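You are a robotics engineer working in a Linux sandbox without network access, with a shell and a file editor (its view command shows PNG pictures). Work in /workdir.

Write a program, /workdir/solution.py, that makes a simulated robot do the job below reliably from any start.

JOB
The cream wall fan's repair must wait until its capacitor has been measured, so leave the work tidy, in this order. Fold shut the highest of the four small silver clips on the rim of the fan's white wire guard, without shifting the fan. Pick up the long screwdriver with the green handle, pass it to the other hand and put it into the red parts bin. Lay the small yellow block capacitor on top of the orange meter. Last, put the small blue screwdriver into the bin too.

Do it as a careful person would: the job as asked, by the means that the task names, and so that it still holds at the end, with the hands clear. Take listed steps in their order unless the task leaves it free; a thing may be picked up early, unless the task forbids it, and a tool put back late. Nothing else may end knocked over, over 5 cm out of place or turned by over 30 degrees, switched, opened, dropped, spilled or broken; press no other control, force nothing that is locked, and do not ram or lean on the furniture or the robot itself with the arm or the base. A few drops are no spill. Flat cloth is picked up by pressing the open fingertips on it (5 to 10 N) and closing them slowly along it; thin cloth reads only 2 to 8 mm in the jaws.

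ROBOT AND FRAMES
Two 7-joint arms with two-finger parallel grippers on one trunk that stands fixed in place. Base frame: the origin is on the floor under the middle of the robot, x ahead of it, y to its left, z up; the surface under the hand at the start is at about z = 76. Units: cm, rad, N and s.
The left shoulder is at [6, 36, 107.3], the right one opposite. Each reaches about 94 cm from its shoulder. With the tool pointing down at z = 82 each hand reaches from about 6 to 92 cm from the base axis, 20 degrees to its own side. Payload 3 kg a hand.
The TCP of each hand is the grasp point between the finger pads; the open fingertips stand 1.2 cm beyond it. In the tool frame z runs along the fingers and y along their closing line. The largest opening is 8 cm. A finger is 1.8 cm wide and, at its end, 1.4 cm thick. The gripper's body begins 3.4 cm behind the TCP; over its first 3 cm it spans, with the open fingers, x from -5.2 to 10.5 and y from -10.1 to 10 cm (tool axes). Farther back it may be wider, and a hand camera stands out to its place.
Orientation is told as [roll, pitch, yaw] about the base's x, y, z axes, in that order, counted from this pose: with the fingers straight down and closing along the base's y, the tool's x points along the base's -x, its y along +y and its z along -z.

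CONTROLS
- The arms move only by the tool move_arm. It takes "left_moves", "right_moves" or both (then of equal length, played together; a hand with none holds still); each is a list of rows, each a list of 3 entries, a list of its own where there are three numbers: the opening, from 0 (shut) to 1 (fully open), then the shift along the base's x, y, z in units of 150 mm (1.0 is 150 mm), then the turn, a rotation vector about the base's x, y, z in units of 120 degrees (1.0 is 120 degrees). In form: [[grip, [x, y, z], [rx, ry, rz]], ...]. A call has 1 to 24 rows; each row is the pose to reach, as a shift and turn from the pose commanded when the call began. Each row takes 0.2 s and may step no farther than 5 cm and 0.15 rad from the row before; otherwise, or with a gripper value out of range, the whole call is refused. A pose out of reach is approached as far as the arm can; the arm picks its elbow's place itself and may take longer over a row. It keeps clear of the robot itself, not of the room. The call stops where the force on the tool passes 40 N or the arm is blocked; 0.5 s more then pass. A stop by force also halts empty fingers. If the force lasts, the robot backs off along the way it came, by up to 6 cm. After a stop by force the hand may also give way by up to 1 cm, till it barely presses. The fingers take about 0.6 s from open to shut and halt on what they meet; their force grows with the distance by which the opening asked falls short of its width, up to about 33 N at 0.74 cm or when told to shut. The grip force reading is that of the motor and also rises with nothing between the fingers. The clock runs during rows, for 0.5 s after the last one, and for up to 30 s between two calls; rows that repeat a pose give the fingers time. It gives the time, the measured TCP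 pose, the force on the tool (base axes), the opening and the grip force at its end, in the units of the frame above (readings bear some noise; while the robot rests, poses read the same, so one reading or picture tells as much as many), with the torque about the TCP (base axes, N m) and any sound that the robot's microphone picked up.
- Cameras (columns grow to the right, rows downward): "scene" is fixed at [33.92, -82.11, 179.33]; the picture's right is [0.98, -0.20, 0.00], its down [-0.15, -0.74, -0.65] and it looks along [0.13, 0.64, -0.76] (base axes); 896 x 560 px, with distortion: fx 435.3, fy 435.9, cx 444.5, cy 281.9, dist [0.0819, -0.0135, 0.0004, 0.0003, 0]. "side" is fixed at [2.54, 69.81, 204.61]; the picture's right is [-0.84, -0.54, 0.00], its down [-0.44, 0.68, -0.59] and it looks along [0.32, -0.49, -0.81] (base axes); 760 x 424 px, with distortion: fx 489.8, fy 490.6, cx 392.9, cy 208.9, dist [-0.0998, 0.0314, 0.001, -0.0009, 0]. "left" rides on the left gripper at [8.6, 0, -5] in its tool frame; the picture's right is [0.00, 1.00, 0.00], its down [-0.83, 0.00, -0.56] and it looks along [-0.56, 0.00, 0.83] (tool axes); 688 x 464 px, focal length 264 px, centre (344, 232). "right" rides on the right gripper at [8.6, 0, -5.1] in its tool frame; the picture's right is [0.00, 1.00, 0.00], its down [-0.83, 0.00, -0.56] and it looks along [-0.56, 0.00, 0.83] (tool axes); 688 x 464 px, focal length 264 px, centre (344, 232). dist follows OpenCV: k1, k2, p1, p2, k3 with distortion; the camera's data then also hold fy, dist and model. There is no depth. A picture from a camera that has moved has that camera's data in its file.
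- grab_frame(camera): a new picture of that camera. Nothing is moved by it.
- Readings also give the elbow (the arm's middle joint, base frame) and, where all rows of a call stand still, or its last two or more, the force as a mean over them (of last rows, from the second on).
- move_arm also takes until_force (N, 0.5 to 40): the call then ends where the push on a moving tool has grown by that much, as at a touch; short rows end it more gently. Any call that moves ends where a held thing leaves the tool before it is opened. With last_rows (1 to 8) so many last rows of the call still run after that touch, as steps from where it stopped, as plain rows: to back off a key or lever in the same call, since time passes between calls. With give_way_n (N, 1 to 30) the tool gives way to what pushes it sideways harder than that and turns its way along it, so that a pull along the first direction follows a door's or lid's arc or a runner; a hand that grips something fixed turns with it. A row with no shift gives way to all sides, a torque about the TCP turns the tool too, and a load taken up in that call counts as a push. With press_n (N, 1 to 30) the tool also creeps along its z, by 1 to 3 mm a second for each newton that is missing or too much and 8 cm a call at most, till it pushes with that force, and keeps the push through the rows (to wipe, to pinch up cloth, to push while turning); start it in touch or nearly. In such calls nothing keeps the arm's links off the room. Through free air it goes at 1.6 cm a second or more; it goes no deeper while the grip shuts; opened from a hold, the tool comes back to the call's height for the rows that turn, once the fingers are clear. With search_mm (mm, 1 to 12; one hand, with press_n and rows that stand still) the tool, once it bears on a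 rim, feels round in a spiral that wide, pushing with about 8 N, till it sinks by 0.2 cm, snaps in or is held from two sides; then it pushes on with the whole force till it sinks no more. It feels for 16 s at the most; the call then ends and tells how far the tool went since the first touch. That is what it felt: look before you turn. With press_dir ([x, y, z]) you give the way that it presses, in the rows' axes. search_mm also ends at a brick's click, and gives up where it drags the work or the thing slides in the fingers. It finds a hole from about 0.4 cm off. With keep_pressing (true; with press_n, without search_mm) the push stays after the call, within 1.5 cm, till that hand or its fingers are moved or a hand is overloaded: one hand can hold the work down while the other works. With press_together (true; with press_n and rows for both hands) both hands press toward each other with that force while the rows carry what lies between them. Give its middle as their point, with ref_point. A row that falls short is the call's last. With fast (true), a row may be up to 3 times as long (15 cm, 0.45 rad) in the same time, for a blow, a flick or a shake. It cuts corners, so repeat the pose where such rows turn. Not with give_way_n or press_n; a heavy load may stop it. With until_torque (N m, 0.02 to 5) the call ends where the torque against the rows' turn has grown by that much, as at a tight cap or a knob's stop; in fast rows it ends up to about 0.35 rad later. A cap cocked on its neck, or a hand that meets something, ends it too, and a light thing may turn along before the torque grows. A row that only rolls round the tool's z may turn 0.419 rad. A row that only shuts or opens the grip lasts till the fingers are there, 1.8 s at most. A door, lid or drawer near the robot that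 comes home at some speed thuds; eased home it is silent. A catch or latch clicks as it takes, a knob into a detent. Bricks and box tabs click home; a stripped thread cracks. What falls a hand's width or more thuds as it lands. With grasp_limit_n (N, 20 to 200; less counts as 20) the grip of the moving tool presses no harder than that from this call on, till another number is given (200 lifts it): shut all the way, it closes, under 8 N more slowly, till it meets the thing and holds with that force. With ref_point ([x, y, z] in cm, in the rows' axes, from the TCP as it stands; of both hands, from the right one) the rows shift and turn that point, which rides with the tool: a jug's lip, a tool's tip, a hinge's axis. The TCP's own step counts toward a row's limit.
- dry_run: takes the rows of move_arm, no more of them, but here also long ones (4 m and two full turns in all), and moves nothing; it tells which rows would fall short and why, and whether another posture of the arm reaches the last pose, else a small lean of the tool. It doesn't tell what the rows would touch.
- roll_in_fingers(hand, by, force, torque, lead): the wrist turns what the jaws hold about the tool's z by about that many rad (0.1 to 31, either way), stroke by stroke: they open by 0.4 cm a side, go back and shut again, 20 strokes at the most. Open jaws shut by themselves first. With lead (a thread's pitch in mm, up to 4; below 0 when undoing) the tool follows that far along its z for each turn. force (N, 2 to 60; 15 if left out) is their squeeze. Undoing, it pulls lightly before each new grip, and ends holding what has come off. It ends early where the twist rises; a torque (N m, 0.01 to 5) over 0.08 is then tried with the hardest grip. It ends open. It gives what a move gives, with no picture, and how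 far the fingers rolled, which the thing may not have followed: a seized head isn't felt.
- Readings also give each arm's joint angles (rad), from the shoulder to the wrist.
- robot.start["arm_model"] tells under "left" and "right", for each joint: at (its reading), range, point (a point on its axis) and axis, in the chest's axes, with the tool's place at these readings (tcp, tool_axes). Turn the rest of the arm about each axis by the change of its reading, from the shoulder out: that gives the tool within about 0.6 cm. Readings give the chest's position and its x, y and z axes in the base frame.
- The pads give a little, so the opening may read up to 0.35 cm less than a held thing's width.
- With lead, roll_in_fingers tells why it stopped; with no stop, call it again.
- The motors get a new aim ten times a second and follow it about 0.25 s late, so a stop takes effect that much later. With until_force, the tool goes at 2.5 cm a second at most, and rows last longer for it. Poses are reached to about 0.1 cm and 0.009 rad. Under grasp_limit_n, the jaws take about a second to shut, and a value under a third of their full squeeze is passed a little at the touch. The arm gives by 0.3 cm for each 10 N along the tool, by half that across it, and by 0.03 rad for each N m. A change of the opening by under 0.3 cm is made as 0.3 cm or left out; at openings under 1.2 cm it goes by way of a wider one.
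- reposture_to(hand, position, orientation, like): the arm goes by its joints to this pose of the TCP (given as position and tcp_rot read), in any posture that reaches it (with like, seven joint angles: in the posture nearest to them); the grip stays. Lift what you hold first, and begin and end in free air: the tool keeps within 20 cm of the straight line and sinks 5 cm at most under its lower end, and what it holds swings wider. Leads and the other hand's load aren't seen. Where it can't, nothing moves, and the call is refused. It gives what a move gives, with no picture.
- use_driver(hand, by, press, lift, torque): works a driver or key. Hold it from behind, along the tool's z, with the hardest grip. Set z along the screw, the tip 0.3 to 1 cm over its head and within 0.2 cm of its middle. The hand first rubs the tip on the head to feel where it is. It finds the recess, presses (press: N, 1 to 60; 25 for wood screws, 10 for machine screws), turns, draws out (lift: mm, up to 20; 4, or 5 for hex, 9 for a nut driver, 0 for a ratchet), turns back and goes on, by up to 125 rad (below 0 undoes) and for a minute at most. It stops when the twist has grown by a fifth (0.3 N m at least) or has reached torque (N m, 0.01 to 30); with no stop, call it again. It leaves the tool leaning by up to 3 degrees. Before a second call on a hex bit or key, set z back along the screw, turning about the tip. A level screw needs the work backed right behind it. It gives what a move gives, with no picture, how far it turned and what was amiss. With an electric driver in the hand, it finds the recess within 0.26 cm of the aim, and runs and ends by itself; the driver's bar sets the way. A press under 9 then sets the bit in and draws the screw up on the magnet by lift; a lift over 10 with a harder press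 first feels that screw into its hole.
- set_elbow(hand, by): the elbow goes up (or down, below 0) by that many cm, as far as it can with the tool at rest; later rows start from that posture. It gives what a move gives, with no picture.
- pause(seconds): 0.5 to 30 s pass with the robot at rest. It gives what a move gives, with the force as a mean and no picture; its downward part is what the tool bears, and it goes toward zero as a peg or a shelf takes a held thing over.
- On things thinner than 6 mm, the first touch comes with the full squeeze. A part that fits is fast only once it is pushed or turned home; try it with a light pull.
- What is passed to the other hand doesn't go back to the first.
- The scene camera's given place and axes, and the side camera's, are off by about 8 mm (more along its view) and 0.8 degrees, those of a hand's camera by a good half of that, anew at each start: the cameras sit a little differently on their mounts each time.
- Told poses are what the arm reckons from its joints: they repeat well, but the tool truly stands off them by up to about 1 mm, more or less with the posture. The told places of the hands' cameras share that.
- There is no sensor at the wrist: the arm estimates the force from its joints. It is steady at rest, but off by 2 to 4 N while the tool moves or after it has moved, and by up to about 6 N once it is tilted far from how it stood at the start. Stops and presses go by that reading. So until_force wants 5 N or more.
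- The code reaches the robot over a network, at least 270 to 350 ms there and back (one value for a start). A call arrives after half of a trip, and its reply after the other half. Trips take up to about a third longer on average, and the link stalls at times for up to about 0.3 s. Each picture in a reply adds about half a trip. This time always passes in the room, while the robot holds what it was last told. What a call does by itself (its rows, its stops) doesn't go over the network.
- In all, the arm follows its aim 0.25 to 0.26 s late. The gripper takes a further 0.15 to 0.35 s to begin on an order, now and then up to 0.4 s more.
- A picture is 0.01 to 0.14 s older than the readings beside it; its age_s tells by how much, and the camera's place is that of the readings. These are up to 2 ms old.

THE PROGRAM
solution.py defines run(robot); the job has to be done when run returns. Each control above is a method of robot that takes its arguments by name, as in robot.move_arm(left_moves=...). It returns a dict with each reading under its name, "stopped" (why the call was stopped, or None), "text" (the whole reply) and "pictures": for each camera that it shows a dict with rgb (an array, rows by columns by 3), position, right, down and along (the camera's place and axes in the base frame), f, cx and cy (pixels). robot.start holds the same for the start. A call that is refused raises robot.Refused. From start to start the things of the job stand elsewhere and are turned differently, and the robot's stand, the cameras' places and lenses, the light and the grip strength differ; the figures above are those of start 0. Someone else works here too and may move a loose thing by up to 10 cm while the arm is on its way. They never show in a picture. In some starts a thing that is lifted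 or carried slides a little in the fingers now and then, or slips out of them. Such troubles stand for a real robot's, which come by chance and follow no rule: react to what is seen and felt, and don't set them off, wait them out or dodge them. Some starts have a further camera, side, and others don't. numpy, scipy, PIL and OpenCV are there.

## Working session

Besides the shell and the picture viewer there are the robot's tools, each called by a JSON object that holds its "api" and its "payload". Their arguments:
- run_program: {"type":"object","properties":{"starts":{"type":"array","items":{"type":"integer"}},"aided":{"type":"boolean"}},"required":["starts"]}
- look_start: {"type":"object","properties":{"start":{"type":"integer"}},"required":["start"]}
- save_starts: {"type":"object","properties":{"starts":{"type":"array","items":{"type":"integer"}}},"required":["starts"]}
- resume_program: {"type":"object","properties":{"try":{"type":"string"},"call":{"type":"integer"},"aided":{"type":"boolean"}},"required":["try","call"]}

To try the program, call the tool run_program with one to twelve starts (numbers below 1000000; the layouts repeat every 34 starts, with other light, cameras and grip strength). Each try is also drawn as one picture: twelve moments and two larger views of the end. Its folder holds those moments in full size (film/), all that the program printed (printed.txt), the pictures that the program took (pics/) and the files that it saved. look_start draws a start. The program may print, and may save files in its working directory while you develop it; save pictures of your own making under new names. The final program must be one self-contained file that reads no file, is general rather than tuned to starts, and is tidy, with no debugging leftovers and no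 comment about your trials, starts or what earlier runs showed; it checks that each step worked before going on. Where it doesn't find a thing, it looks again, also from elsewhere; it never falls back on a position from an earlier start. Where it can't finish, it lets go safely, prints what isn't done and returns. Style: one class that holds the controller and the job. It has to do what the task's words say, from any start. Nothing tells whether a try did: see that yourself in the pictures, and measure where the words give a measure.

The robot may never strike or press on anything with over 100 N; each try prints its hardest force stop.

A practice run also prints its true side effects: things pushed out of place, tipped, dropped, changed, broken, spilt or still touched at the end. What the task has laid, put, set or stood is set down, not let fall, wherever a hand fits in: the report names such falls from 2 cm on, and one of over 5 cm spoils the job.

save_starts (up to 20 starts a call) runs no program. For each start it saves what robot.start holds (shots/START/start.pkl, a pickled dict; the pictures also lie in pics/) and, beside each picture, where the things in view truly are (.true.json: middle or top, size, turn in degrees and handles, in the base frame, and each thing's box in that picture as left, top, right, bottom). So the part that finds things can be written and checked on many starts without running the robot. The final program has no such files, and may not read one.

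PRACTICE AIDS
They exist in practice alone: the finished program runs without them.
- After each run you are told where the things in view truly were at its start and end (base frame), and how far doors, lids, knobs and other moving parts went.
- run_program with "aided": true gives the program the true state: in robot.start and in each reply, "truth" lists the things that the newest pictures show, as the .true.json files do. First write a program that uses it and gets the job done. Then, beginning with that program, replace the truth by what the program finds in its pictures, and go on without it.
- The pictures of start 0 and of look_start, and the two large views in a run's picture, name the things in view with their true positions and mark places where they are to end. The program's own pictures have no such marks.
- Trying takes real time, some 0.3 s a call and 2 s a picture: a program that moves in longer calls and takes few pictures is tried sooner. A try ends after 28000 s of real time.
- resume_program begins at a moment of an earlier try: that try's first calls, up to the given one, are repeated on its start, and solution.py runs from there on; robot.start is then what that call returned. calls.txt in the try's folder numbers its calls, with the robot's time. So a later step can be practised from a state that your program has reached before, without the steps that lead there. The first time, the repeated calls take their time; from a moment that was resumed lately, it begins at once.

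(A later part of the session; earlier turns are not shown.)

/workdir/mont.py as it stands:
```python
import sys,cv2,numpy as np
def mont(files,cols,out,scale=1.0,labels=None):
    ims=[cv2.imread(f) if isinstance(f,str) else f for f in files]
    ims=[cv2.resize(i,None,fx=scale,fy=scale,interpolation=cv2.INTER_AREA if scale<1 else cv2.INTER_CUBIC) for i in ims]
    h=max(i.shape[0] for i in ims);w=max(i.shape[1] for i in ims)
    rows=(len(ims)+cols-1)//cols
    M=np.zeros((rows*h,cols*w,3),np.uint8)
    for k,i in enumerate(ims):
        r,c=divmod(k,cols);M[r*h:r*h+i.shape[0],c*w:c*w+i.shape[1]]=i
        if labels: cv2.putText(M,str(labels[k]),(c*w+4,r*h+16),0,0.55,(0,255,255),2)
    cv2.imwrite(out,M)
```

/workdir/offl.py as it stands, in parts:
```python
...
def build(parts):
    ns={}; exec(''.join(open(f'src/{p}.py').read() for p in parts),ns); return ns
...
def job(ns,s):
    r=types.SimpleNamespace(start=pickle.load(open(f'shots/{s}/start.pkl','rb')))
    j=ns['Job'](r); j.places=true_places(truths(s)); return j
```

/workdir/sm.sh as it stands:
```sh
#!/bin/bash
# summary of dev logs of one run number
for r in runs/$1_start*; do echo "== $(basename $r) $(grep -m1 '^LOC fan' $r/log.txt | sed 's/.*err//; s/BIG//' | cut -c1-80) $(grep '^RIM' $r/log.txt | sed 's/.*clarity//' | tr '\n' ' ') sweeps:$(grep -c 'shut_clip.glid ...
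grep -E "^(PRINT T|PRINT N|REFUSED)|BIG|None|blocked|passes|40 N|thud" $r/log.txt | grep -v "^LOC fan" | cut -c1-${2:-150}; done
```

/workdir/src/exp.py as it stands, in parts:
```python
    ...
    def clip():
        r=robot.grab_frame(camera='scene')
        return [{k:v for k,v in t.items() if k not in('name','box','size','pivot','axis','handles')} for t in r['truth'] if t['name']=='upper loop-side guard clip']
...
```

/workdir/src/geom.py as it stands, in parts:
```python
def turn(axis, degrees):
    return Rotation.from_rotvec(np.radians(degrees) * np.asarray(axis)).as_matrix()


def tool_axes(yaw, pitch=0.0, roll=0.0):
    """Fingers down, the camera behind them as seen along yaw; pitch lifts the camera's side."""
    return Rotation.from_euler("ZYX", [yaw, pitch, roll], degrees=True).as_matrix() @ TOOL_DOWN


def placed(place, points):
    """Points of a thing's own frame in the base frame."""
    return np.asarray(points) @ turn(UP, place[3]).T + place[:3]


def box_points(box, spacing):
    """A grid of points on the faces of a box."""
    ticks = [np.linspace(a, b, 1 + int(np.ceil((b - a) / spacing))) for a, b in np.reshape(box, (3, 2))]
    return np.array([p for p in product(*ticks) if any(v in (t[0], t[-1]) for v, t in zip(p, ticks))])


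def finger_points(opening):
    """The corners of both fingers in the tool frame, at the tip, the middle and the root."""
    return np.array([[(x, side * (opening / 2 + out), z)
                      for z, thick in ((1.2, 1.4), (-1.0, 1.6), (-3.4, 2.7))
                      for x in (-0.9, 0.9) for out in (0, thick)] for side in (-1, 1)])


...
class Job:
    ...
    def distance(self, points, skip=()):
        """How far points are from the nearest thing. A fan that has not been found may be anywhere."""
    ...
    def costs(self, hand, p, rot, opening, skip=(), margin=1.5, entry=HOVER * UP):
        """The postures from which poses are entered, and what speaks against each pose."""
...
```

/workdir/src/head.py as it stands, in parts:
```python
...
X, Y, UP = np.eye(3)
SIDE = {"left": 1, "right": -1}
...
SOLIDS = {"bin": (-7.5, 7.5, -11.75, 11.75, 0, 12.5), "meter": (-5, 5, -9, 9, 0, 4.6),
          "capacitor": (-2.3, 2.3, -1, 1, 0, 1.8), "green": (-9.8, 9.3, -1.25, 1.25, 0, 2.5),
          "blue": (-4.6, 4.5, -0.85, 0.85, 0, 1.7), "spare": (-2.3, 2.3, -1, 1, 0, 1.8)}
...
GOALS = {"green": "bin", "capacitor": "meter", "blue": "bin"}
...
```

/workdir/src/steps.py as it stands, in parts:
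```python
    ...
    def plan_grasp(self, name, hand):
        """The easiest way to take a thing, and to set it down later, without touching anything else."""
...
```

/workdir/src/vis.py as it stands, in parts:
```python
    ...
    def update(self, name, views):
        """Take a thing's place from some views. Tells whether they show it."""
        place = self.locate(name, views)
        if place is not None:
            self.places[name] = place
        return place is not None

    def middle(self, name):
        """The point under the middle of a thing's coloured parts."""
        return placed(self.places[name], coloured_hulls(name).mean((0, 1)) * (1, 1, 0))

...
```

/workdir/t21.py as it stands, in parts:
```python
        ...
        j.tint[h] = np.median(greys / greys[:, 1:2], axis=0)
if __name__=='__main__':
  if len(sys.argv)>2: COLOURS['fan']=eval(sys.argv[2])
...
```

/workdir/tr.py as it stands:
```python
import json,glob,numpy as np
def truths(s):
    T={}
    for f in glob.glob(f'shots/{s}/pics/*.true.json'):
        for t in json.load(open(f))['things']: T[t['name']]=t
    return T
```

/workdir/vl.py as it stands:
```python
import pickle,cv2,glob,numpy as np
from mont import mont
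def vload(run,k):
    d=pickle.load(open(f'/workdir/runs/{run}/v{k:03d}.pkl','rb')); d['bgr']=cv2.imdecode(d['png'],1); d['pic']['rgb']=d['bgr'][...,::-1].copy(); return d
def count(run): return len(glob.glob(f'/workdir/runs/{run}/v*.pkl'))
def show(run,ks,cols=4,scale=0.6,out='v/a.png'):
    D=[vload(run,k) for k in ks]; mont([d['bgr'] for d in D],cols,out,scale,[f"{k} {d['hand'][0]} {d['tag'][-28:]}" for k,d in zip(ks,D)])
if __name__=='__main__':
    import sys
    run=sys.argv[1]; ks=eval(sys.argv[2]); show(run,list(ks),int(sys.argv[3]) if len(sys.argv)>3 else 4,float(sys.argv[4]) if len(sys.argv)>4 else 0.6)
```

{"api": "run_program", "payload": {"starts": [24,25,26,27,28], "aided": true}}

```text
start 24: the program ran to its end; ended at 452 s after 178 calls; force stops 0; side effects: none; picture: runs/026_start24/film.png
truly, at the start (base frame, cm): upper loop-side guard clip middle [78.3, 37.6, 106.0], turned to 80.0 degrees (shut 0.0, open 80.0); green screwdriver middle [83.2, -15.3, 77.4], turned 11.0 degrees; odds bin middle [36.5, -14.4, 82.2], turned -24.0 degrees; old capacitor middle [26.4, 20.6, 76.9], turned 130.0 degrees; capacitor meter middle [42.7, 31.3, 78.3], turned 49.0 degrees; small blue screwdriver middle [29.7, -40.0, 76.8], turned 171.0 degrees
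truly, at the end (base frame, cm): green screwdriver middle [36.4, -13.9, 77.6], turned -114.0 degrees; odds bin middle [36.5, -14.4, 82.2], turned -24.0 degrees; old capacitor middle [42.3, 31.4, 80.5], turned -132.0 degrees; capacitor meter middle [42.7, 31.3, 78.3], turned 49.0 degrees; small blue screwdriver middle [33.4, -15.5, 77.8], turned -19.0 degrees
truly, parts that move: upper loop-side guard clip turns from 0 (shut) to 80 (open) degrees: 80 at the start, 0.1 to 80 on the way, 0.1 at the end; pliers handle turns from 0 (shut) to 32 (open) degrees: 0.2 at the start, 0.2 to 0.4 on the way, 0.4 at the end; meter test key slides from 0 (shut) to 2 (open) mm: -0 at the start, -0 to -0 on the way, -0 at the end; fan head turns from 0 (shut) to 35 (open) degrees: 0.1 at the start, 0.1 to 0.1 on the way, 0.1 at the end; fan rotor turns from 0 (shut) to 360 (open) degrees: -0 at the start, -0 to -0 on the way, -0 at the end; fan tilt joint turns from 0 (shut) to 25 (open) degrees: -0 at the start, -0 to -0 on the way, -0 at the end; meter needle turns from 0 (shut) to 90 (open) degrees: 0 at the start, 0 to 0 on the way, 0 at the end; upper neck-side guard clip turns from 0 (shut) to 80 (open) degrees: 80 at the start, 80 to 80 on the way, 80 at the end
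inject A
Trying to pass the green screwdriver over and put it in the bin: the green left the left hand.
inject H
inject F
Trying to put the blue screwdriver in the bin: the blue left the right hand.
All done.

start 25: the program ran to its end; ended at 400 s after 156 calls; force stops 0; side effects: green screwdriver was dropped, not set down; green screwdriver was let fall 17 cm into its place; picture: runs/026_start25/film.png
truly, at the start (base frame, cm): upper loop-side guard clip middle [83.3, 32.6, 106.0], turned to 80.0 degrees (shut 0.0, open 80.0); green screwdriver middle [88.2, -20.3, 77.4], turned 11.0 degrees; odds bin middle [40.4, -17.8, 82.2], turned -23.0 degrees; old capacitor middle [50.3, 4.7, 76.9], turned -69.0 degrees; capacitor meter middle [52.8, 41.5, 78.3], turned -84.0 degrees; small blue screwdriver middle [37.7, -42.3, 76.8], turned -160.0 degrees
truly, at the end (base frame, cm): upper loop-side guard clip middle [84.2, 32.9, 106.3], turned to 0.1 degrees (shut 0.0, open 80.0); green screwdriver middle [41.9, -18.9, 77.6], turned 34.0 degrees; odds bin middle [40.5, -17.8, 82.2], turned -23.0 degrees; old capacitor middle [53.0, 41.4, 80.5], turned 96.0 degrees; capacitor meter middle [52.8, 41.5, 78.3], turned -84.0 degrees; small blue screwdriver middle [37.9, -19.5, 79.4], turned 161.0 degrees
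truly, parts that move: upper loop-side guard clip turns from 0 (shut) to 80 (open) degrees: 80 at the start, 0.1 to 80 on the way, 0.1 at the end; pliers handle turns from 0 (shut) to 32 (open) degrees: 0.2 at the start, 0.2 to 0.2 on the way, 0.2 at the end; meter test key slides from 0 (shut) to 2 (open) mm: -0 at the start, -0 to -0 on the way, -0 at the end; fan head turns from 0 (shut) to 35 (open) degrees: 0.1 at the start, 0.1 to 0.1 on the way, 0.1 at the end; fan rotor turns from 0 (shut) to 360 (open) degrees: -0 at the start, -0.1 to -0 on the way, -0.1 at the end; fan tilt joint turns from 0 (shut) to 25 (open) degrees: -0 at the start, -0 to -0 on the way, -0 at the end; lower loop-side guard clip turns from 0 (shut) to 80 (open) degrees: 80 at the start, 80 to 80 on the way, 80 at the end; meter needle turns from 0 (shut) to 90 (open) degrees: 0 at the start, 0 to 0 on the way, 0 at the end
inject A
Trying to pass the green screwdriver over and put it in the bin: the green left the left hand.
inject H
inject F
Trying to put the blue screwdriver in the bin: the blue left the right hand.
All done.

start 26: the program ran to its end; ended at 447 s after 171 calls; force stops 0; side effects: green screwdriver was dropped, not set down; green screwdriver was let fall 16 cm into its place; small blue screwdriver was let fall 2 cm into its place; picture: runs/026_start26/film.png
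truly, at the start (base frame, cm): upper loop-side guard clip middle [78.3, 32.6, 106.0], turned to 80.0 degrees (shut 0.0, open 80.0); green screwdriver middle [83.2, -20.3, 77.4], turned 11.0 degrees; odds bin middle [36.1, -12.4, 82.2], turned -78.0 degrees; old capacitor middle [48.9, 16.2, 76.9], turned 96.0 degrees; capacitor meter middle [35.6, 20.3, 78.3], turned 42.0 degrees; small blue screwdriver middle [41.4, -38.7, 76.8], turned -8.0 degrees; brown switch wire middle [92.0, -5.6, 91.4]; black wire loop middle [93.4, -9.4, 90.3]
truly, at the end (base frame, cm): upper loop-side guard clip middle [79.2, 32.9, 106.3], turned to 0.1 degrees (shut 0.0, open 80.0); green screwdriver middle [36.6, -16.4, 77.6], turned -173.0 degrees; odds bin middle [36.0, -12.5, 82.2], turned -78.0 degrees; old capacitor middle [35.6, 27.6, 80.5], turned -138.0 degrees; capacitor meter middle [36.2, 27.7, 78.3], turned 43.0 degrees; small blue screwdriver middle [30.8, -13.3, 77.6], turned -75.0 degrees
truly, parts that move: upper loop-side guard clip turns from 0 (shut) to 80 (open) degrees: 80 at the start, 0.1 to 80 on the way, 0.1 at the end; fan head turns from 0 (shut) to 35 (open) degrees: 0.1 at the start, 0.1 to 0.1 on the way, 0.1 at the end; pliers handle turns from 0 (shut) to 32 (open) degrees: 0.2 at the start, 0.2 to 0.2 on the way, 0.2 at the end; meter test key slides from 0 (shut) to 2 (open) mm: -0 at the start, -0 to -0 on the way, -0 at the end; fan rotor turns from 0 (shut) to 360 (open) degrees: -0 at the start, -0.1 to -0 on the way, -0.1 at the end; fan tilt joint turns from 0 (shut) to 25 (open) degrees: -0 at the start, -0 to -0 on the way, -0 at the end; meter needle turns from 0 (shut) to 90 (open) degrees: 0 at the start, 0 to 0 on the way, 0 at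 the end; upper neck-side guard clip turns from 0 (shut) to 80 (open) degrees: 80 at the start, 80 to 80 on the way, 80 at the end
inject A
Trying to pass the green screwdriver over and put it in the bin: the green left the left hand.
inject H
inject F
Trying to put the blue screwdriver in the bin: the blue left the right hand.
Trying to put the blue screwdriver in the bin: the right arm found no way.
All done.

start 27: the program ran to its end; ended at 460 s after 175 calls; force stops 0; side effects: blue screwdriver was dropped, not set down; small blue screwdriver was let fall 19 cm into its place; picture: runs/026_start27/film.png
truly, at the start (base frame, cm): upper loop-side guard clip middle [78.3, 32.6, 106.0], turned to 80.0 degrees (shut 0.0, open 80.0); green screwdriver middle [83.2, -20.3, 77.4], turned 11.0 degrees; odds bin middle [33.5, -20.8, 82.2], turned 122.0 degrees; old capacitor middle [36.7, -1.6, 76.9], turned -108.0 degrees; capacitor meter middle [33.1, 22.6, 78.3], turned -32.0 degrees; small blue screwdriver middle [46.4, -40.4, 76.8], turned 59.0 degrees; fan rotor middle [90.8, 25.5, 92.5], turned to -0.0 degrees (shut 0.0, open 360.0); red motor lead middle [75.5, 20.3, 83.2]
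truly, at the end (base frame, cm): upper loop-side guard clip middle [79.2, 32.9, 106.3], turned to 0.1 degrees (shut 0.0, open 80.0); green screwdriver middle [33.3, -20.8, 77.6], turned 32.0 degrees; odds bin middle [33.5, -20.8, 82.2], turned 122.0 degrees; old capacitor middle [33.0, 23.0, 80.5], turned 148.0 degrees; capacitor meter middle [33.1, 22.6, 78.3], turned -32.0 degrees; small blue screwdriver middle [32.3, -32.0, 76.8], turned -153.0 degrees
truly, parts that move: upper loop-side guard clip turns from 0 (shut) to 80 (open) degrees: 80 at the start, 0.1 to 80 on the way, 0.1 at the end; fan rotor turns from 0 (shut) to 360 (open) degrees: -0 at the start, -0.1 to -0 on the way, -0.1 at the end; fan head turns from 0 (shut) to 35 (open) degrees: 0.1 at the start, 0.1 to 0.1 on the way, 0.1 at the end; pliers handle turns from 0 (shut) to 32 (open) degrees: 0.2 at the start, 0.2 to 0.5 on the way, 0.5 at the end; meter test key slides from 0 (shut) to 2 (open) mm: -0 at the start, -0 to -0 on the way, -0 at the end; fan tilt joint turns from 0 (shut) to 25 (open) degrees: -0 at the start, -0 to -0 on the way, -0 at the end; meter needle turns from 0 (shut) to 90 (open) degrees: 0 at the start, 0 to 0 on the way, 0 at the end; fan speed knob turns from 0 (shut) to 135 (open) degrees: 0 at the start, 0 to 0 on the way, 0 at the end
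inject A
Trying to pass the green screwdriver over and put it in the bin: the green left the left hand.
inject H
inject F
Trying to put the blue screwdriver in the bin: the blue left the right hand.
Trying to put the blue screwdriver in the bin: no hand can get at the blue.
Trying to put the blue screwdriver in the bin: no hand can get at the blue.
Trying to put the blue screwdriver in the bin: no hand can get at the blue.
Trying to put the blue screwdriver in the bin: no hand can get at the blue.
Trying to put the blue screwdriver in the bin: no hand can get at the blue.
Trying to put the blue screwdriver in the bin: no hand can get at the blue.
Trying to put the blue screwdriver in the bin: no hand can get at the blue.
Trying to put the blue screwdriver in the bin: no hand can get at the blue.
Not done: put the blue screwdriver in the bin.

start 28: the program ran to its end; ended at 256 s after 100 calls; force stops 0; side effects: green screwdriver was dropped, not set down; green screwdriver was let fall 26 cm into its place; picture: runs/026_start28/film.png
truly, at the start (base frame, cm): upper loop-side guard clip middle [88.3, 42.6, 106.0], turned to 80.0 degrees (shut 0.0, open 80.0); green screwdriver middle [93.2, -10.3, 77.4], turned 11.0 degrees; odds bin middle [50.2, -8.5, 82.2], turned 166.0 degrees; old capacitor middle [53.1, 11.6, 76.9], turned -70.0 degrees; capacitor meter middle [51.0, 43.5, 78.3], turned -120.0 degrees; small blue screwdriver middle [39.7, -33.7, 76.8], turned 70.0 degrees
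truly, at the end (base frame, cm): green screwdriver middle [78.6, -13.5, 77.4], turned 20.0 degrees; odds bin middle [50.1, -8.5, 82.2], turned 166.0 degrees; old capacitor middle [53.1, 11.6, 76.9], turned -70.0 degrees; capacitor meter middle [51.0, 43.5, 78.3], turned -120.0 degrees; small blue screwdriver middle [39.7, -33.7, 76.8], turned 70.0 degrees
truly, parts that move: upper loop-side guard clip turns from 0 (shut) to 80 (open) degrees: 80 at the start, 0.1 to 80 on the way, 0.1 at the end; meter test key slides from 0 (shut) to 2 (open) mm: -0 at the start, -0 to -0 on the way, -0 at the end; fan head turns from 0 (shut) to 35 (open) degrees: 0.1 at the start, 0.1 to 0.1 on the way, 0.1 at the end; fan rotor turns from 0 (shut) to 360 (open) degrees: -0 at the start, -0 to -0 on the way, -0 at the end; fan tilt joint turns from 0 (shut) to 25 (open) degrees: -0 at the start, -0 to -0 on the way, -0 at the end; upper neck-side guard clip turns from 0 (shut) to 80 (open) degrees: 80 at the start, 80 to 80 on the way, 80 at the end; fan speed knob turns from 0 (shut) to 135 (open) degrees: 0 at the start, 0 to 0 on the way, 0 at the end; meter needle turns from 0 (shut) to 90 (open) degrees: 0 at the start, 0 to 0 on the way, 0 at the end
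inject A
Trying to pass the green screwdriver over and put it in the bin: the green left the left hand.
Trying to pass the green screwdriver over and put it in the bin: no hand can get at the green.
Trying to pass the green screwdriver over and put it in the bin: no hand can get at the green.
Trying to pass the green screwdriver over and put it in the bin: no hand can get at the green.
Trying to pass the green screwdriver over and put it in the bin: no hand can get at the green.
Trying to pass the green screwdriver over and put it in the bin: no hand can get at the green.
Trying to pass the green screwdriver over and put it in the bin: no hand can get at the green.
Trying to pass the green screwdriver over and put it in the bin: no hand can get at the green.
Trying to pass the green screwdriver over and put it in the bin: no hand can get at the green.
Not done: pass the green screwdriver over and put it in the bin; lay the capacitor on the meter; put the blue screwdriver in the bin.
```

```bash
cd /workdir; ./sm.sh 026
```

```text
== 026_start24  [0.31, -0.12, 0.0, -1.12] [(0.81, 92, 31, 29), (0.35, 69, 17, 209), (0.23, 83,   1.25 [-0.07  0.07 -0.04]  sweeps:4
PRINT Trying to pass the green screwdriver over and put it in the bin: the green left the left hand.
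STILL meter score 0.49 apart 16.27 err [-5.27, -1.81, 0.0, 5.74] BIG
PRINT Trying to put the blue screwdriver in the bin: the blue left the right hand.
== 026_start25  [0.15, -0.84, 0.0, -0.69]  [(0.78, 97, 25, 30), (0.35, 73, 11, 201), (0.22, 86,  1.26 [-0.09 -0.09  0.17]  sweeps:4
PRINT Trying to pass the green screwdriver over and put it in the bin: the green left the left hand.
STILL meter score 0.91 apart 5.84 err [5.3, -5.53, 0.0, 2.97] BIG
PRINT Trying to put the blue screwdriver in the bin: the blue left the right hand.
== 026_start26  [0.42, -0.58, 0.0, -2.02] [(0.8, 92, 25, 28), (0.44, 68, 26, 125), (0.35, 77, -  1.21 [-0.13 -0.05  0.17]  sweeps:4
PRINT Trying to pass the green screwdriver over and put it in the bin: the green left the left hand.
STILL meter score 0.23 apart 12.70 err [-2.05, -11.82, 0.0, 6.24] BIG
PRINT Trying to put the blue screwdriver in the bin: the blue left the right hand.
REFUSED reposture_to right it found no way there; nothing moved [34.508024345062616, -17.263906293795333, 98.45118263557279]
REFUSED reposture_to right it found no way there; nothing moved [46.57307788720956, -0.004352511486757749, 121.97039549429667]
REFUSED reposture_to right it found no way there; nothing moved [46.57307788720956, -0.004352511486757749, 121.97039549429667]
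PRINT Trying to put the blue screwdriver in the bin: the right arm found no way.
REFUSED reposture_to right it found no way there; nothing moved [32.678104369774836, -8.554061697934696, 98.45118263557279]
== 026_start27  [0.1, -0.62, 0.0, -1.47]  [(0.8, 92, 25, 29), (0.46, 68, 26, 124), (0.35, 77, -  1.20 [-0.12 -0.05  0.16]  sweeps:7
PRINT Trying to pass the green screwdriver over and put it in the bin: the green left the left hand.
STILL meter score 0.77 apart 3.64 err [2.03, 2.8, 0.0, -8.91] BIG
PRINT Trying to put the blue screwdriver in the bin: the blue left the right hand.
PRINT Trying to put the blue screwdriver in the bin: no hand can get at the blue.
PRINT Trying to put the blue screwdriver in the bin: no hand can get at the blue.
PRINT Trying to put the blue screwdriver in the bin: no hand can get at the blue.
PRINT Trying to put the blue screwdriver in the bin: no hand can get at the blue.
PRINT Trying to put the blue screwdriver in the bin: no hand can get at the blue.
PRINT Trying to put the blue screwdriver in the bin: no hand can get at the blue.
PRINT Trying to put the blue screwdriver in the bin: no hand can get at the blue.
PRINT Trying to put the blue screwdriver in the bin: no hand can get at the blue.
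PRINT Not done: put the blue screwdriver in the bin.
== 026_start28  [0.58, -0.2, 0.0, -1.8] [(0.79, 102, 36, 28), (0.41, 78, 24, 197), (0.29, 99, -  1.22 [-0.02 -0.06  0.07]  sweeps:4
PRINT Trying to pass the green screwdriver over and put it in the bin: the green left the left hand.
PRINT Trying to pass the green screwdriver over and put it in the bin: no hand can get at the green.
PRINT Trying to pass the green screwdriver over and put it in the bin: no hand can get at the green.
PRINT Trying to pass the green screwdriver over and put it in the bin: no hand can get at the green.
PRINT Trying to pass the green screwdriver over and put it in the bin: no hand can get at the green.
PRINT Trying to pass the green screwdriver over and put it in the bin: no hand can get at the green.
PRINT Trying to pass the green screwdriver over and put it in the bin: no hand can get at the green.
PRINT Trying to pass the green screwdriver over and put it in the bin: no hand can get at the green.
PRINT Trying to pass the green screwdriver over and put it in the bin: no hand can get at the green.
PRINT Not done: pass the green screwdriver over and put it in the bin; lay the capacitor on the meter; put the blue screwdriver in the bin.
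```

```bash
cd /workdir && python3 - <<'E'
from vl import *
from mont import mont
ims=[]
for run in ('026_start28','026_start27'):
    d=vload(run,count(run)-1); ims.append(d['bgr'])
    f=sorted(glob.glob(f'runs/{run}/film/*'))[-1]; im=cv2.imread(f); ims.append(cv2.resize(im,(688,464)))
mont(ims,2,'v/a.png',1.0,['']*4)
E
for r in runs/02[356]_start*; do echo -n "$(basename $r) "; grep -m1 "hand_over.grip" $r/log.txt | cut -d' ' -f5-8 | tr '\n' ' ';  grep -m1 "hand_over.release.grip" $r/log.txt | cut -d' ' -f5-8| tr '\n' ' '; grep -m1 "^LOC bin" $r/log.txt | cut -d' ' -f3-4,6; done; grep -B1 -A22 "blue left" runs/026_start26/log.txt | cut -c1-150 | grep -v "^  \[pic"; cat offl.py
```

```text
023_start18 l [65.8, -6.8, 91.6] r [65.0, -25.8, 86.1] [34.8, -19.4, 181.7]
023_start22 l [65.8, -6.8, 91.5] r [65.0, -25.9, 86.2] [42.7, -18.1, 122.4]
023_start33 l [71.6, 2.0, 92.9] r [72.2, -18.6, 90.5] [46.4, -6.6, 167.2]
023_start6 l [65.8, -6.8, 91.5] r [65.1, -25.9, 86.2] [42.6, -7.4, 177.3]
023_start7 l [65.6, -6.8, 91.5] r [65.0, -25.9, 86.1] [31.7, -18.2, 460.2]
023_start8 l [71.6, 1.9, 92.8] r [72.6, -17.8, 90.7] [46.4, -2.0, 8.0]
025_start10 l [71.5, -6.0, 92.9] r [72.4, -25.6, 90.2] [31.4, -21.9, 350.2]
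025_start11 l [65.7, -6.8, 91.5] r [65.1, -25.8, 86.1] [34.3, -2.4, 106.6]
025_start13 l [63.9, 14.4, 92.9] r [44.4, 13.5, 90.5] [45.7, -14.0, 201.7]
025_start17 l [71.6, -6.0, 92.9] r [72.4, -25.8, 90.3] [33.1, -16.2, 205.9]
025_start20 l [71.5, -6.0, 93.0] r [72.4, -25.7, 90.4] [38.9, -3.9, 177.4]
025_start21 l [65.8, -6.8, 91.6] r [65.0, -25.9, 86.0] [39.8, -22.9, 451.4]
025_start23 l [65.8, -6.8, 91.5] r [65.1, -25.8, 86.1] [40.2, -7.9, 200.9]
025_start9 l [65.8, -6.8, 91.5] r [65.0, -25.9, 86.2] [37.0, -32.1, 374.2]
026_start24 l [55.9, 14.4, 92.9] r [36.3, 13.5, 90.4] [36.1, -14.4, 336.1]
026_start25 l [65.8, -6.8, 91.5] r [65.1, -25.9, 86.2] [40.1, -18.2, 338.2]
026_start26 l [65.7, -6.8, 91.5] r [65.0, -26.0, 86.1] [36.0, -12.4, 282.1]
026_start27 l [65.7, -6.8, 91.4] r [65.0, -26.0, 86.1] [33.4, -20.7, 121.6]
026_start28 l [71.6, 1.9, 92.9] r [72.4, -17.6, 90.4] [50.4, -8.8, 526.5]
  358 put.put.travel.carry.drop.grip r [36.4, -27.2, 96.0] F[1, -1, 0] w0.0 q[0.2, -0.3, 0.2, 2.7, -0.2, 1.1, -0.4] 
PRINT Trying to put the blue screwdriver in the bin: the blue left the right hand.
  360 find.look_at.travel.swing r [42.5, -23.4, 104.3] F[1, 0, -1] w0.0 q[0.3, -0.2, 0.0, 2.4, -0.1, 1.4, -0.1] 
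  362 find.look_at.grip r [42.5, -23.3, 104.3] F[1, 0, -1] w7.96 q[0.3, -0.2, 0.0, 2.4, -0.1, 1.4, -0.1] 
LOC blue [32.9, -31.2, 76.0, 404.1] err [-0.07, 0.0, 0.3, 0.14] [(0.9, 33, -31, 404), (0.9, 33, -31, 45), (0.75, 30, -34, 226)]
  372 pick.find.look_at.travel.swing r [41.8, -6.4, 114.4] F[1, -1, -1] w7.96 q[0.7, -0.1, 0.1, 1.9, -0.1, 1.6, -0.3] 
LOC bin [35.8, -12.4, 76.0, 281.9] err [-0.16, -0.04, 0.0, -0.13] [(0.89, 36, -12, 282), (0.85, 37, -12, 462), (0.85, 37, -12, 462)]
  377 pick.travel.swing r [30.5, -33.4, 91.6] F[1, 0, -1] w7.96 q[1.0, -0.6, -0.7, 2.9, 2.4, -0.4, -2.8] 
LOC blue [33.1, -31.2, 76.0, 403.3] err [0.14, 0.04, 0.3, -0.7] [(0.92, 33, -31, 403), (0.77, 30, -34, 583)]
  379 pick.grip r [30.6, -33.4, 91.6] F[1, 0, -1] w4.57 q[1.0, -0.6, -0.7, 2.9, 2.4, -0.4, -2.8] 
  384 pick.glide r [30.7, -33.4, 81.6] F[0, 0, -2] w4.57 q[0.9, -0.0, -0.6, 2.9, 2.4, 0.1, -2.8] 
  387 pick.glide r [30.7, -33.3, 77.6] F[1, 0, -1] w4.57 q[0.9, 0.2, -0.7, 2.9, 2.5, 0.3, -2.7] 
STILL blue score 0.43 apart 0.85 err [0.14, 0.04, 0.3, -0.7]
  389 pick.grip r [30.8, -33.3, 77.6] F[1, 0, 0] w1.58 q[0.9, 0.2, -0.7, 2.9, 2.5, 0.3, -2.7] 
  392 pick.shift.glide r [30.8, -33.4, 83.6] F[1, 2, -2] w1.55 q[0.9, -0.2, -0.7, 2.9, 2.4, 0.0, -2.8] 
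  394 put.put.travel.glide r [30.8, -33.3, 93.1] F[0, 0, -3] w1.55 q[1.0, -0.6, -0.7, 2.9, 2.4, -0.5, -2.8] 
  399 put.put.travel.carry.carry r [42.5, -10.1, 103.2] F[1, 0, -2] w1.55 q[2.1, -0.8, -1.3, 2.2, 2.6, -0.6, -3.7]  s end (1 is at the shoulder); shor
REFUSED reposture_to right it found no way there; nothing moved [34.508024345062616, -17.263906293795333, 98.45118263557279]
  399 put.put.travel.swing r [42.5, -10.1, 103.2] F[1, 0, -2] w1.55 q[2.1, -0.8, -1.3, 2.2, 2.6, -0.6, -3.7]  s end (1 is at the shoulder); short by 0
REFUSED reposture_to right it found no way there; nothing moved [46.57307788720956, -0.004352511486757749, 121.97039549429667]
import pickle,numpy as np,types,importlib,time,sys
from tr import truths
def build(parts):
    ns={}; exec(''.join(open(f'src/{p}.py').read() for p in parts),ns); return ns
NAMES={'green screwdriver':'green','odds bin':'bin','old capacitor':'capacitor','capacitor meter':'meter','small blue screwdriver':'blue'}
def true_places(T):
    P={}
    for n,k in NAMES.items():
        if n in T: P[k]=np.array([*T[n]['centre'][:2],76.2 if k=='green' else 76.0,T[n]['yaw']])
    c=T.get('upper loop-side guard clip')
    if c: P['fan']=np.array([c['pivot'][0]+12.53,c['pivot'][1]-6.55,76,30.27])
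    return P
def job(ns,s):
    r=types.SimpleNamespace(start=pickle.load(open(f'shots/{s}/start.pkl','rb')))
    j=ns['Job'](r); j.places=true_places(truths(s)); return j
```

View /workdir/v/a.png

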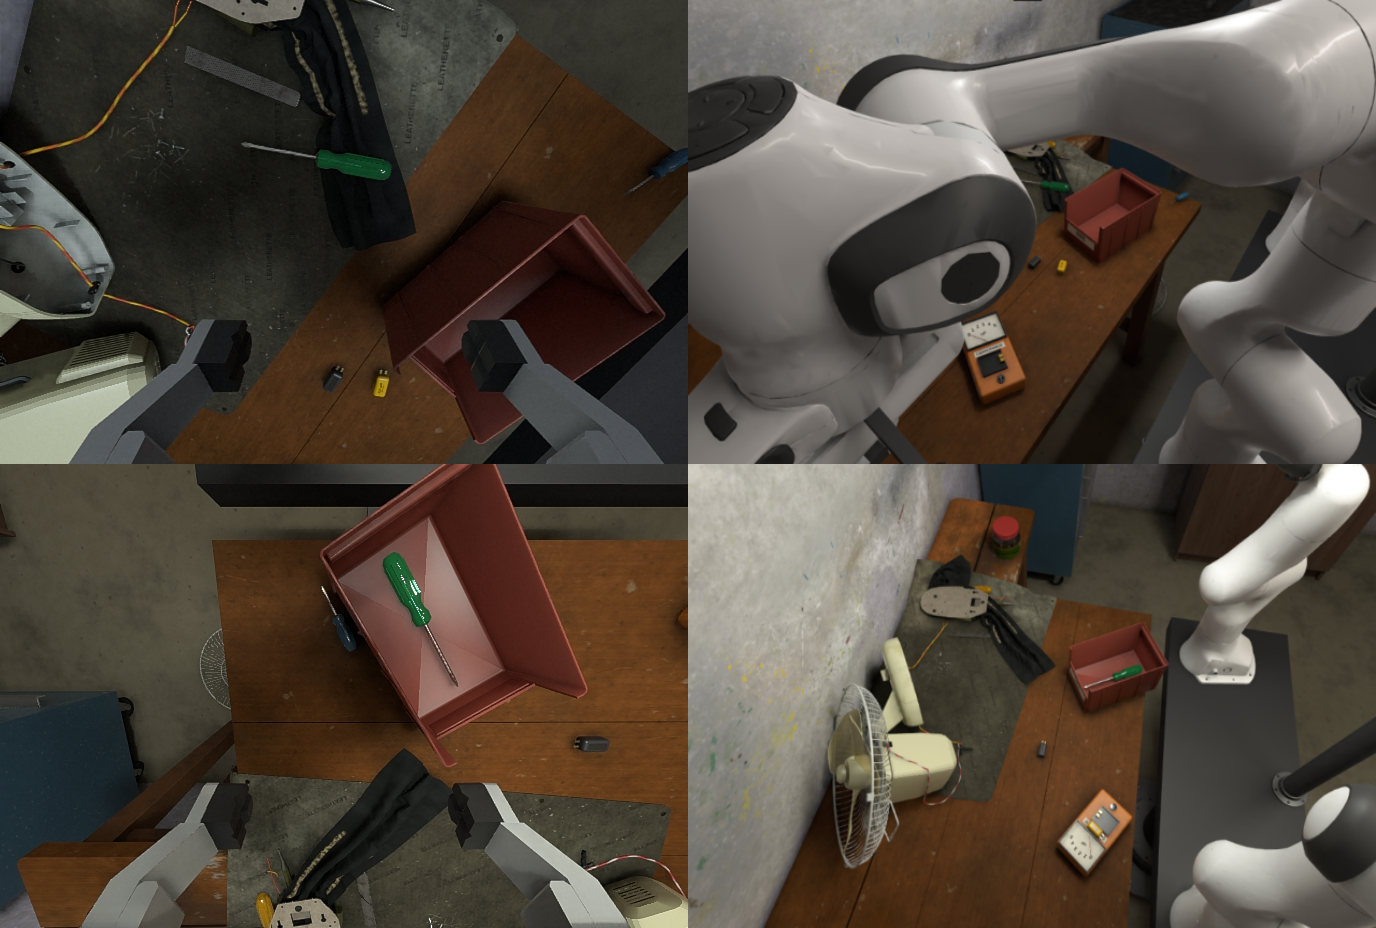

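```bash
cd /workdir && cat > t26.py <<'E'
# how often is a dropped or moved thing graspable
from offl import *
import collections
ns=build(['head','geom','motion','cam','vis','steps']); globals().update({k:v for k,v in ns.items() if not k.startswith('__') and k not in('run',)})
def edge(j): f=j.places['fan']; return f[0]-71.5,f[1]-66
def cases(kind,n,seed=0):
    rng=np.random.default_rng(seed); J={}
    while n:
        s=int(rng.integers(34)); j=job(ns,s)
        if len(j.places)<6: continue
        name=kind.split('_')[0]; a=j.places[name][:2].copy(); b=j.places[GOALS[name]][:2]
        if kind=='green_taker': a=np.array([66+(j.places['fan'][0]>100)*6,-15+(j.places['fan'][0]>100)*6]); j.taker='left'
        if kind=='green_giver': b=np.array([66,-15])
        if kind.endswith('moved'):
            t=rng.uniform(0,6.28); xy=a+rng.uniform(5,10)*np.array([np.cos(t),np.sin(t)]); yaw=j.places[name][3]+rng.normal()*15
        else: xy=a+(b-a)*np.clip(rng.uniform(-0.4,1.3),0,1)+rng.normal(size=2)*4.5; yaw=rng.uniform(0,360)
        P=np.array([*xy,76,yaw]); del j.places[name]
        if name=='blue': j.places.pop('green',0)
        if name=='capacitor': j.places.pop('green',0)
        pts=placed(P,box_points(SOLIDS[name],1.5))
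        ex,ey=edge(j)
        if j.distance(pts).min()<(1.5 if kind.endswith('moved') else 0) or xy[0]<ex+1 or xy[1]<ey+1: continue
        j.places[name]=P; n-=1; yield s,j,name
if __name__=='__main__':
  for kind in sys.argv[2:]:
    c=collections.Counter(); t=time.time(); bad=[]
    for s,j,name in cases(kind,int(sys.argv[1])):
        hands=[j.taker] if j.taker else SIDE
        ok=any(j.plan_grasp(name,h) for h in hands); c[ok]+=1
        if not ok: bad.append((s,j.places[name][[0,1,3]].round().astype(int).tolist(),round(float(j.distance(j.middle(name)[None]+UP,[name])[0]),1)))
    print(kind,dict(c),'%.0fs'%(time.time()-t),bad[:14])
E
export OMP_NUM_THREADS=1; python3 t26.py 60 green_taker green_giver green_moved capacitor_moved > o1.txt & python3 t26.py 60 blue_drop blue_moved capacitor_drop > o2.txt; wait; cat o1.txt o2.txt
```

```text
green_taker {False: 40, True: 20} 6s [(28, [74, -8, 293], 12.6), (2, [57, -10, 241], 9.3), (11, [75, -7, 300], 10.5), (11, [64, -20, 33], 15.6), (21, [62, -9, 339], 8.7), (26, [72, -18, 348], 18.5), (7, [48, -19, 264], 5.4), (6, [69, -9, 273], 12.3), (20, [56, -13, 303], 8.0), (21, [66, -13, 202], 18.3), (4, [64, -18, 291], 12.4), (23, [54, -24, 352], 4.1), (23, [62, -6, 317], 11.5), (32, [69, -18, 208], 10.6)]
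green_giver {False: 14, True: 46} 51s [(28, [94, -10, 293], 12.5), (2, [81, -9, 241], 10.0), (33, [101, -14, 112], 17.4), (16, [87, -12, 141], 13.4), (14, [80, -6, 191], 9.1), (6, [91, -20, 273], 12.7), (21, [89, -20, 202], 8.6), (17, [82, -18, 212], 6.6), (32, [81, -28, 208], 15.1), (10, [76, -15, 180], 8.5), (25, [89, -10, 170], 6.5), (31, [92, -16, 179], 14.1), (5, [78, -22, 208], 20.9), (3, [78, -14, 255], 8.9)]
green_moved {True: 58, False: 2} 58s [(28, [99, -8, 17], 14.4), (6, [100, -17, 53], 14.8)]
capacitor_moved {True: 60} 139s []
blue_drop {True: 59, False: 1} 51s [(25, [38, -32, 170], 1.7)]
blue_moved {True: 60} 46s []
capacitor_drop {True: 58, False: 2} 135s [(19, [41, 0, 12], 1.7), (6, [42, 8, 293], 3.6)]
```

```bash
cd /workdir && cat > t27.py <<'E'
from t26 import *
def rough(j,name,hand,sides,pitches,skews=(0,-18,18,-35,35),gap=0.3):
    place=j.places[name]; skip=[name,'bench','arm']; P=[];R=[]
    for (yaw,along),pitch in product(sides,pitches):
        axes=tool_axes(yaw,pitch); spot=along*X; tcp=spot+SOLIDS[name][5]/2*UP-0.5*axes[:,2]
        tcp[2]=max(tcp[2],gap-(finger_points(0)@axes.T)[...,2].min())
        for skew in skews: P.append(placed(place,spot+turn(UP,skew)@(tcp-spot))); R.append(turn(UP,place[3]+skew)@axes)
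    q,c=j.costs(hand,np.array(P),np.array(R),5,skip=skip,margin=2,entry=HOV*UP)
    return c.min()
HOV=float(sys.argv[2])
for kind in sys.argv[3:]:
    c=collections.Counter(); bad=[]
    for s,j,name in cases(kind,int(sys.argv[1])):
        hands=[j.taker] if j.taker else SIDE
        if any(j.plan_grasp(name,h) for h in hands): c['direct']+=1; continue
        k=min(rough(j,name,h,list(product((0,180),(-7,-2.5,2.5))),(0,20,40,55,-20,-35)) for h in hands)
        c['rough' if np.isfinite(k) else 'none']+=1
        if not np.isfinite(k): bad.append((s,j.places[name][[0,1,3]].round().astype(int).tolist(),round(float(j.distance(j.middle(name)[None]+UP,[name])[0]),1)))
    print(kind,dict(c),bad[:20])
E
export OMP_NUM_THREADS=1; python3 t27.py 150 14 green_taker > o1.txt & python3 t27.py 60 14 green_giver green_moved > o2.txt; wait; cat o1.txt o2.txt
for f in $(grep -l "left the" runs/01[1-3]_start*/log.txt runs/02[35]_start*/log.txt); do echo $f; grep -E "pick.grip .*w[0-2]\.|hand_over.grip .*w0|held thing left" $f | grep -B1 "held thing" | cut -c1-70; done
```

```text
green_taker {'rough': 98, 'direct': 45, 'none': 7} [(9, [52, -29, 139], 6.4), (29, [70, -16, 294], 2.7), (2, [71, -20, 6], 14.5), (30, [44, -18, 106], 1.7), (22, [68, -19, 197], 15.4), (3, [68, -24, 189], 21.1), (28, [61, -14, 256], 3.7)]
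green_giver {'none': 2, 'direct': 46, 'rough': 12} [(28, [94, -10, 293], 12.5), (33, [101, -14, 112], 17.4)]
green_moved {'direct': 58, 'none': 2} [(28, [99, -8, 17], 14.4), (6, [100, -17, 53], 14.8)]
runs/011_start2/log.txt
  180 hand_over.grip l [56.8, 1.4, 90.4] F[-2, 4, 3] w0.43 q[0.3, 0.9,
  212 put.glide l [34.2, -19.3, 91.5] F[-1, -1, 0] w0.0 q[0.9, 0.4, 0.
runs/012_start2/log.txt
  153 pick.grip r [82.6, -16.5, 77.8] F[3, -2, 1] w2.34 q[0.1, 1.0, 0.
  166 hand_over.travel.carry r [59.7, -3.4, 93.1] F[2, -2, 0] w0.0 q[0
runs/013_start16/log.txt
  192 hand_over.grip l [76.0, -5.0, 88.6] F[0, 1, -3] w0.46 q[0.4, 0.9
  210 put.travel.carry l [44.2, -6.1, 108.0] F[1, 0, -2] w0.0 q[0.5, -
runs/023_start33/log.txt
  273 pick.grip l [52.5, 16.4, 77.7] F[1, 0, 1] w1.93 q[0.4, 0.5, 0.0,
  278 put.travel.carry l [55.3, 19.0, 87.0] F[0, 0, 1] w0.0 q[0.4, 0.3
runs/025_start9/log.txt
  194 hand_over.grip l [68.3, -13.0, 85.2] F[1, -2, 0] w0.45 q[0.6, 0.
  224 put.travel.glide l [35.6, -26.6, 102.6] F[1, -3, 0] w0.0 q[0.8, 
  266 pick.grip l [38.4, -11.6, 78.0] F[2, -3, 2] w1.93 q[1.0, 0.6, 0.
  272 put.travel.carry l [44.2, 5.7, 87.0] F[2, -2, 2] w0.0 q[0.8, 0.2
```

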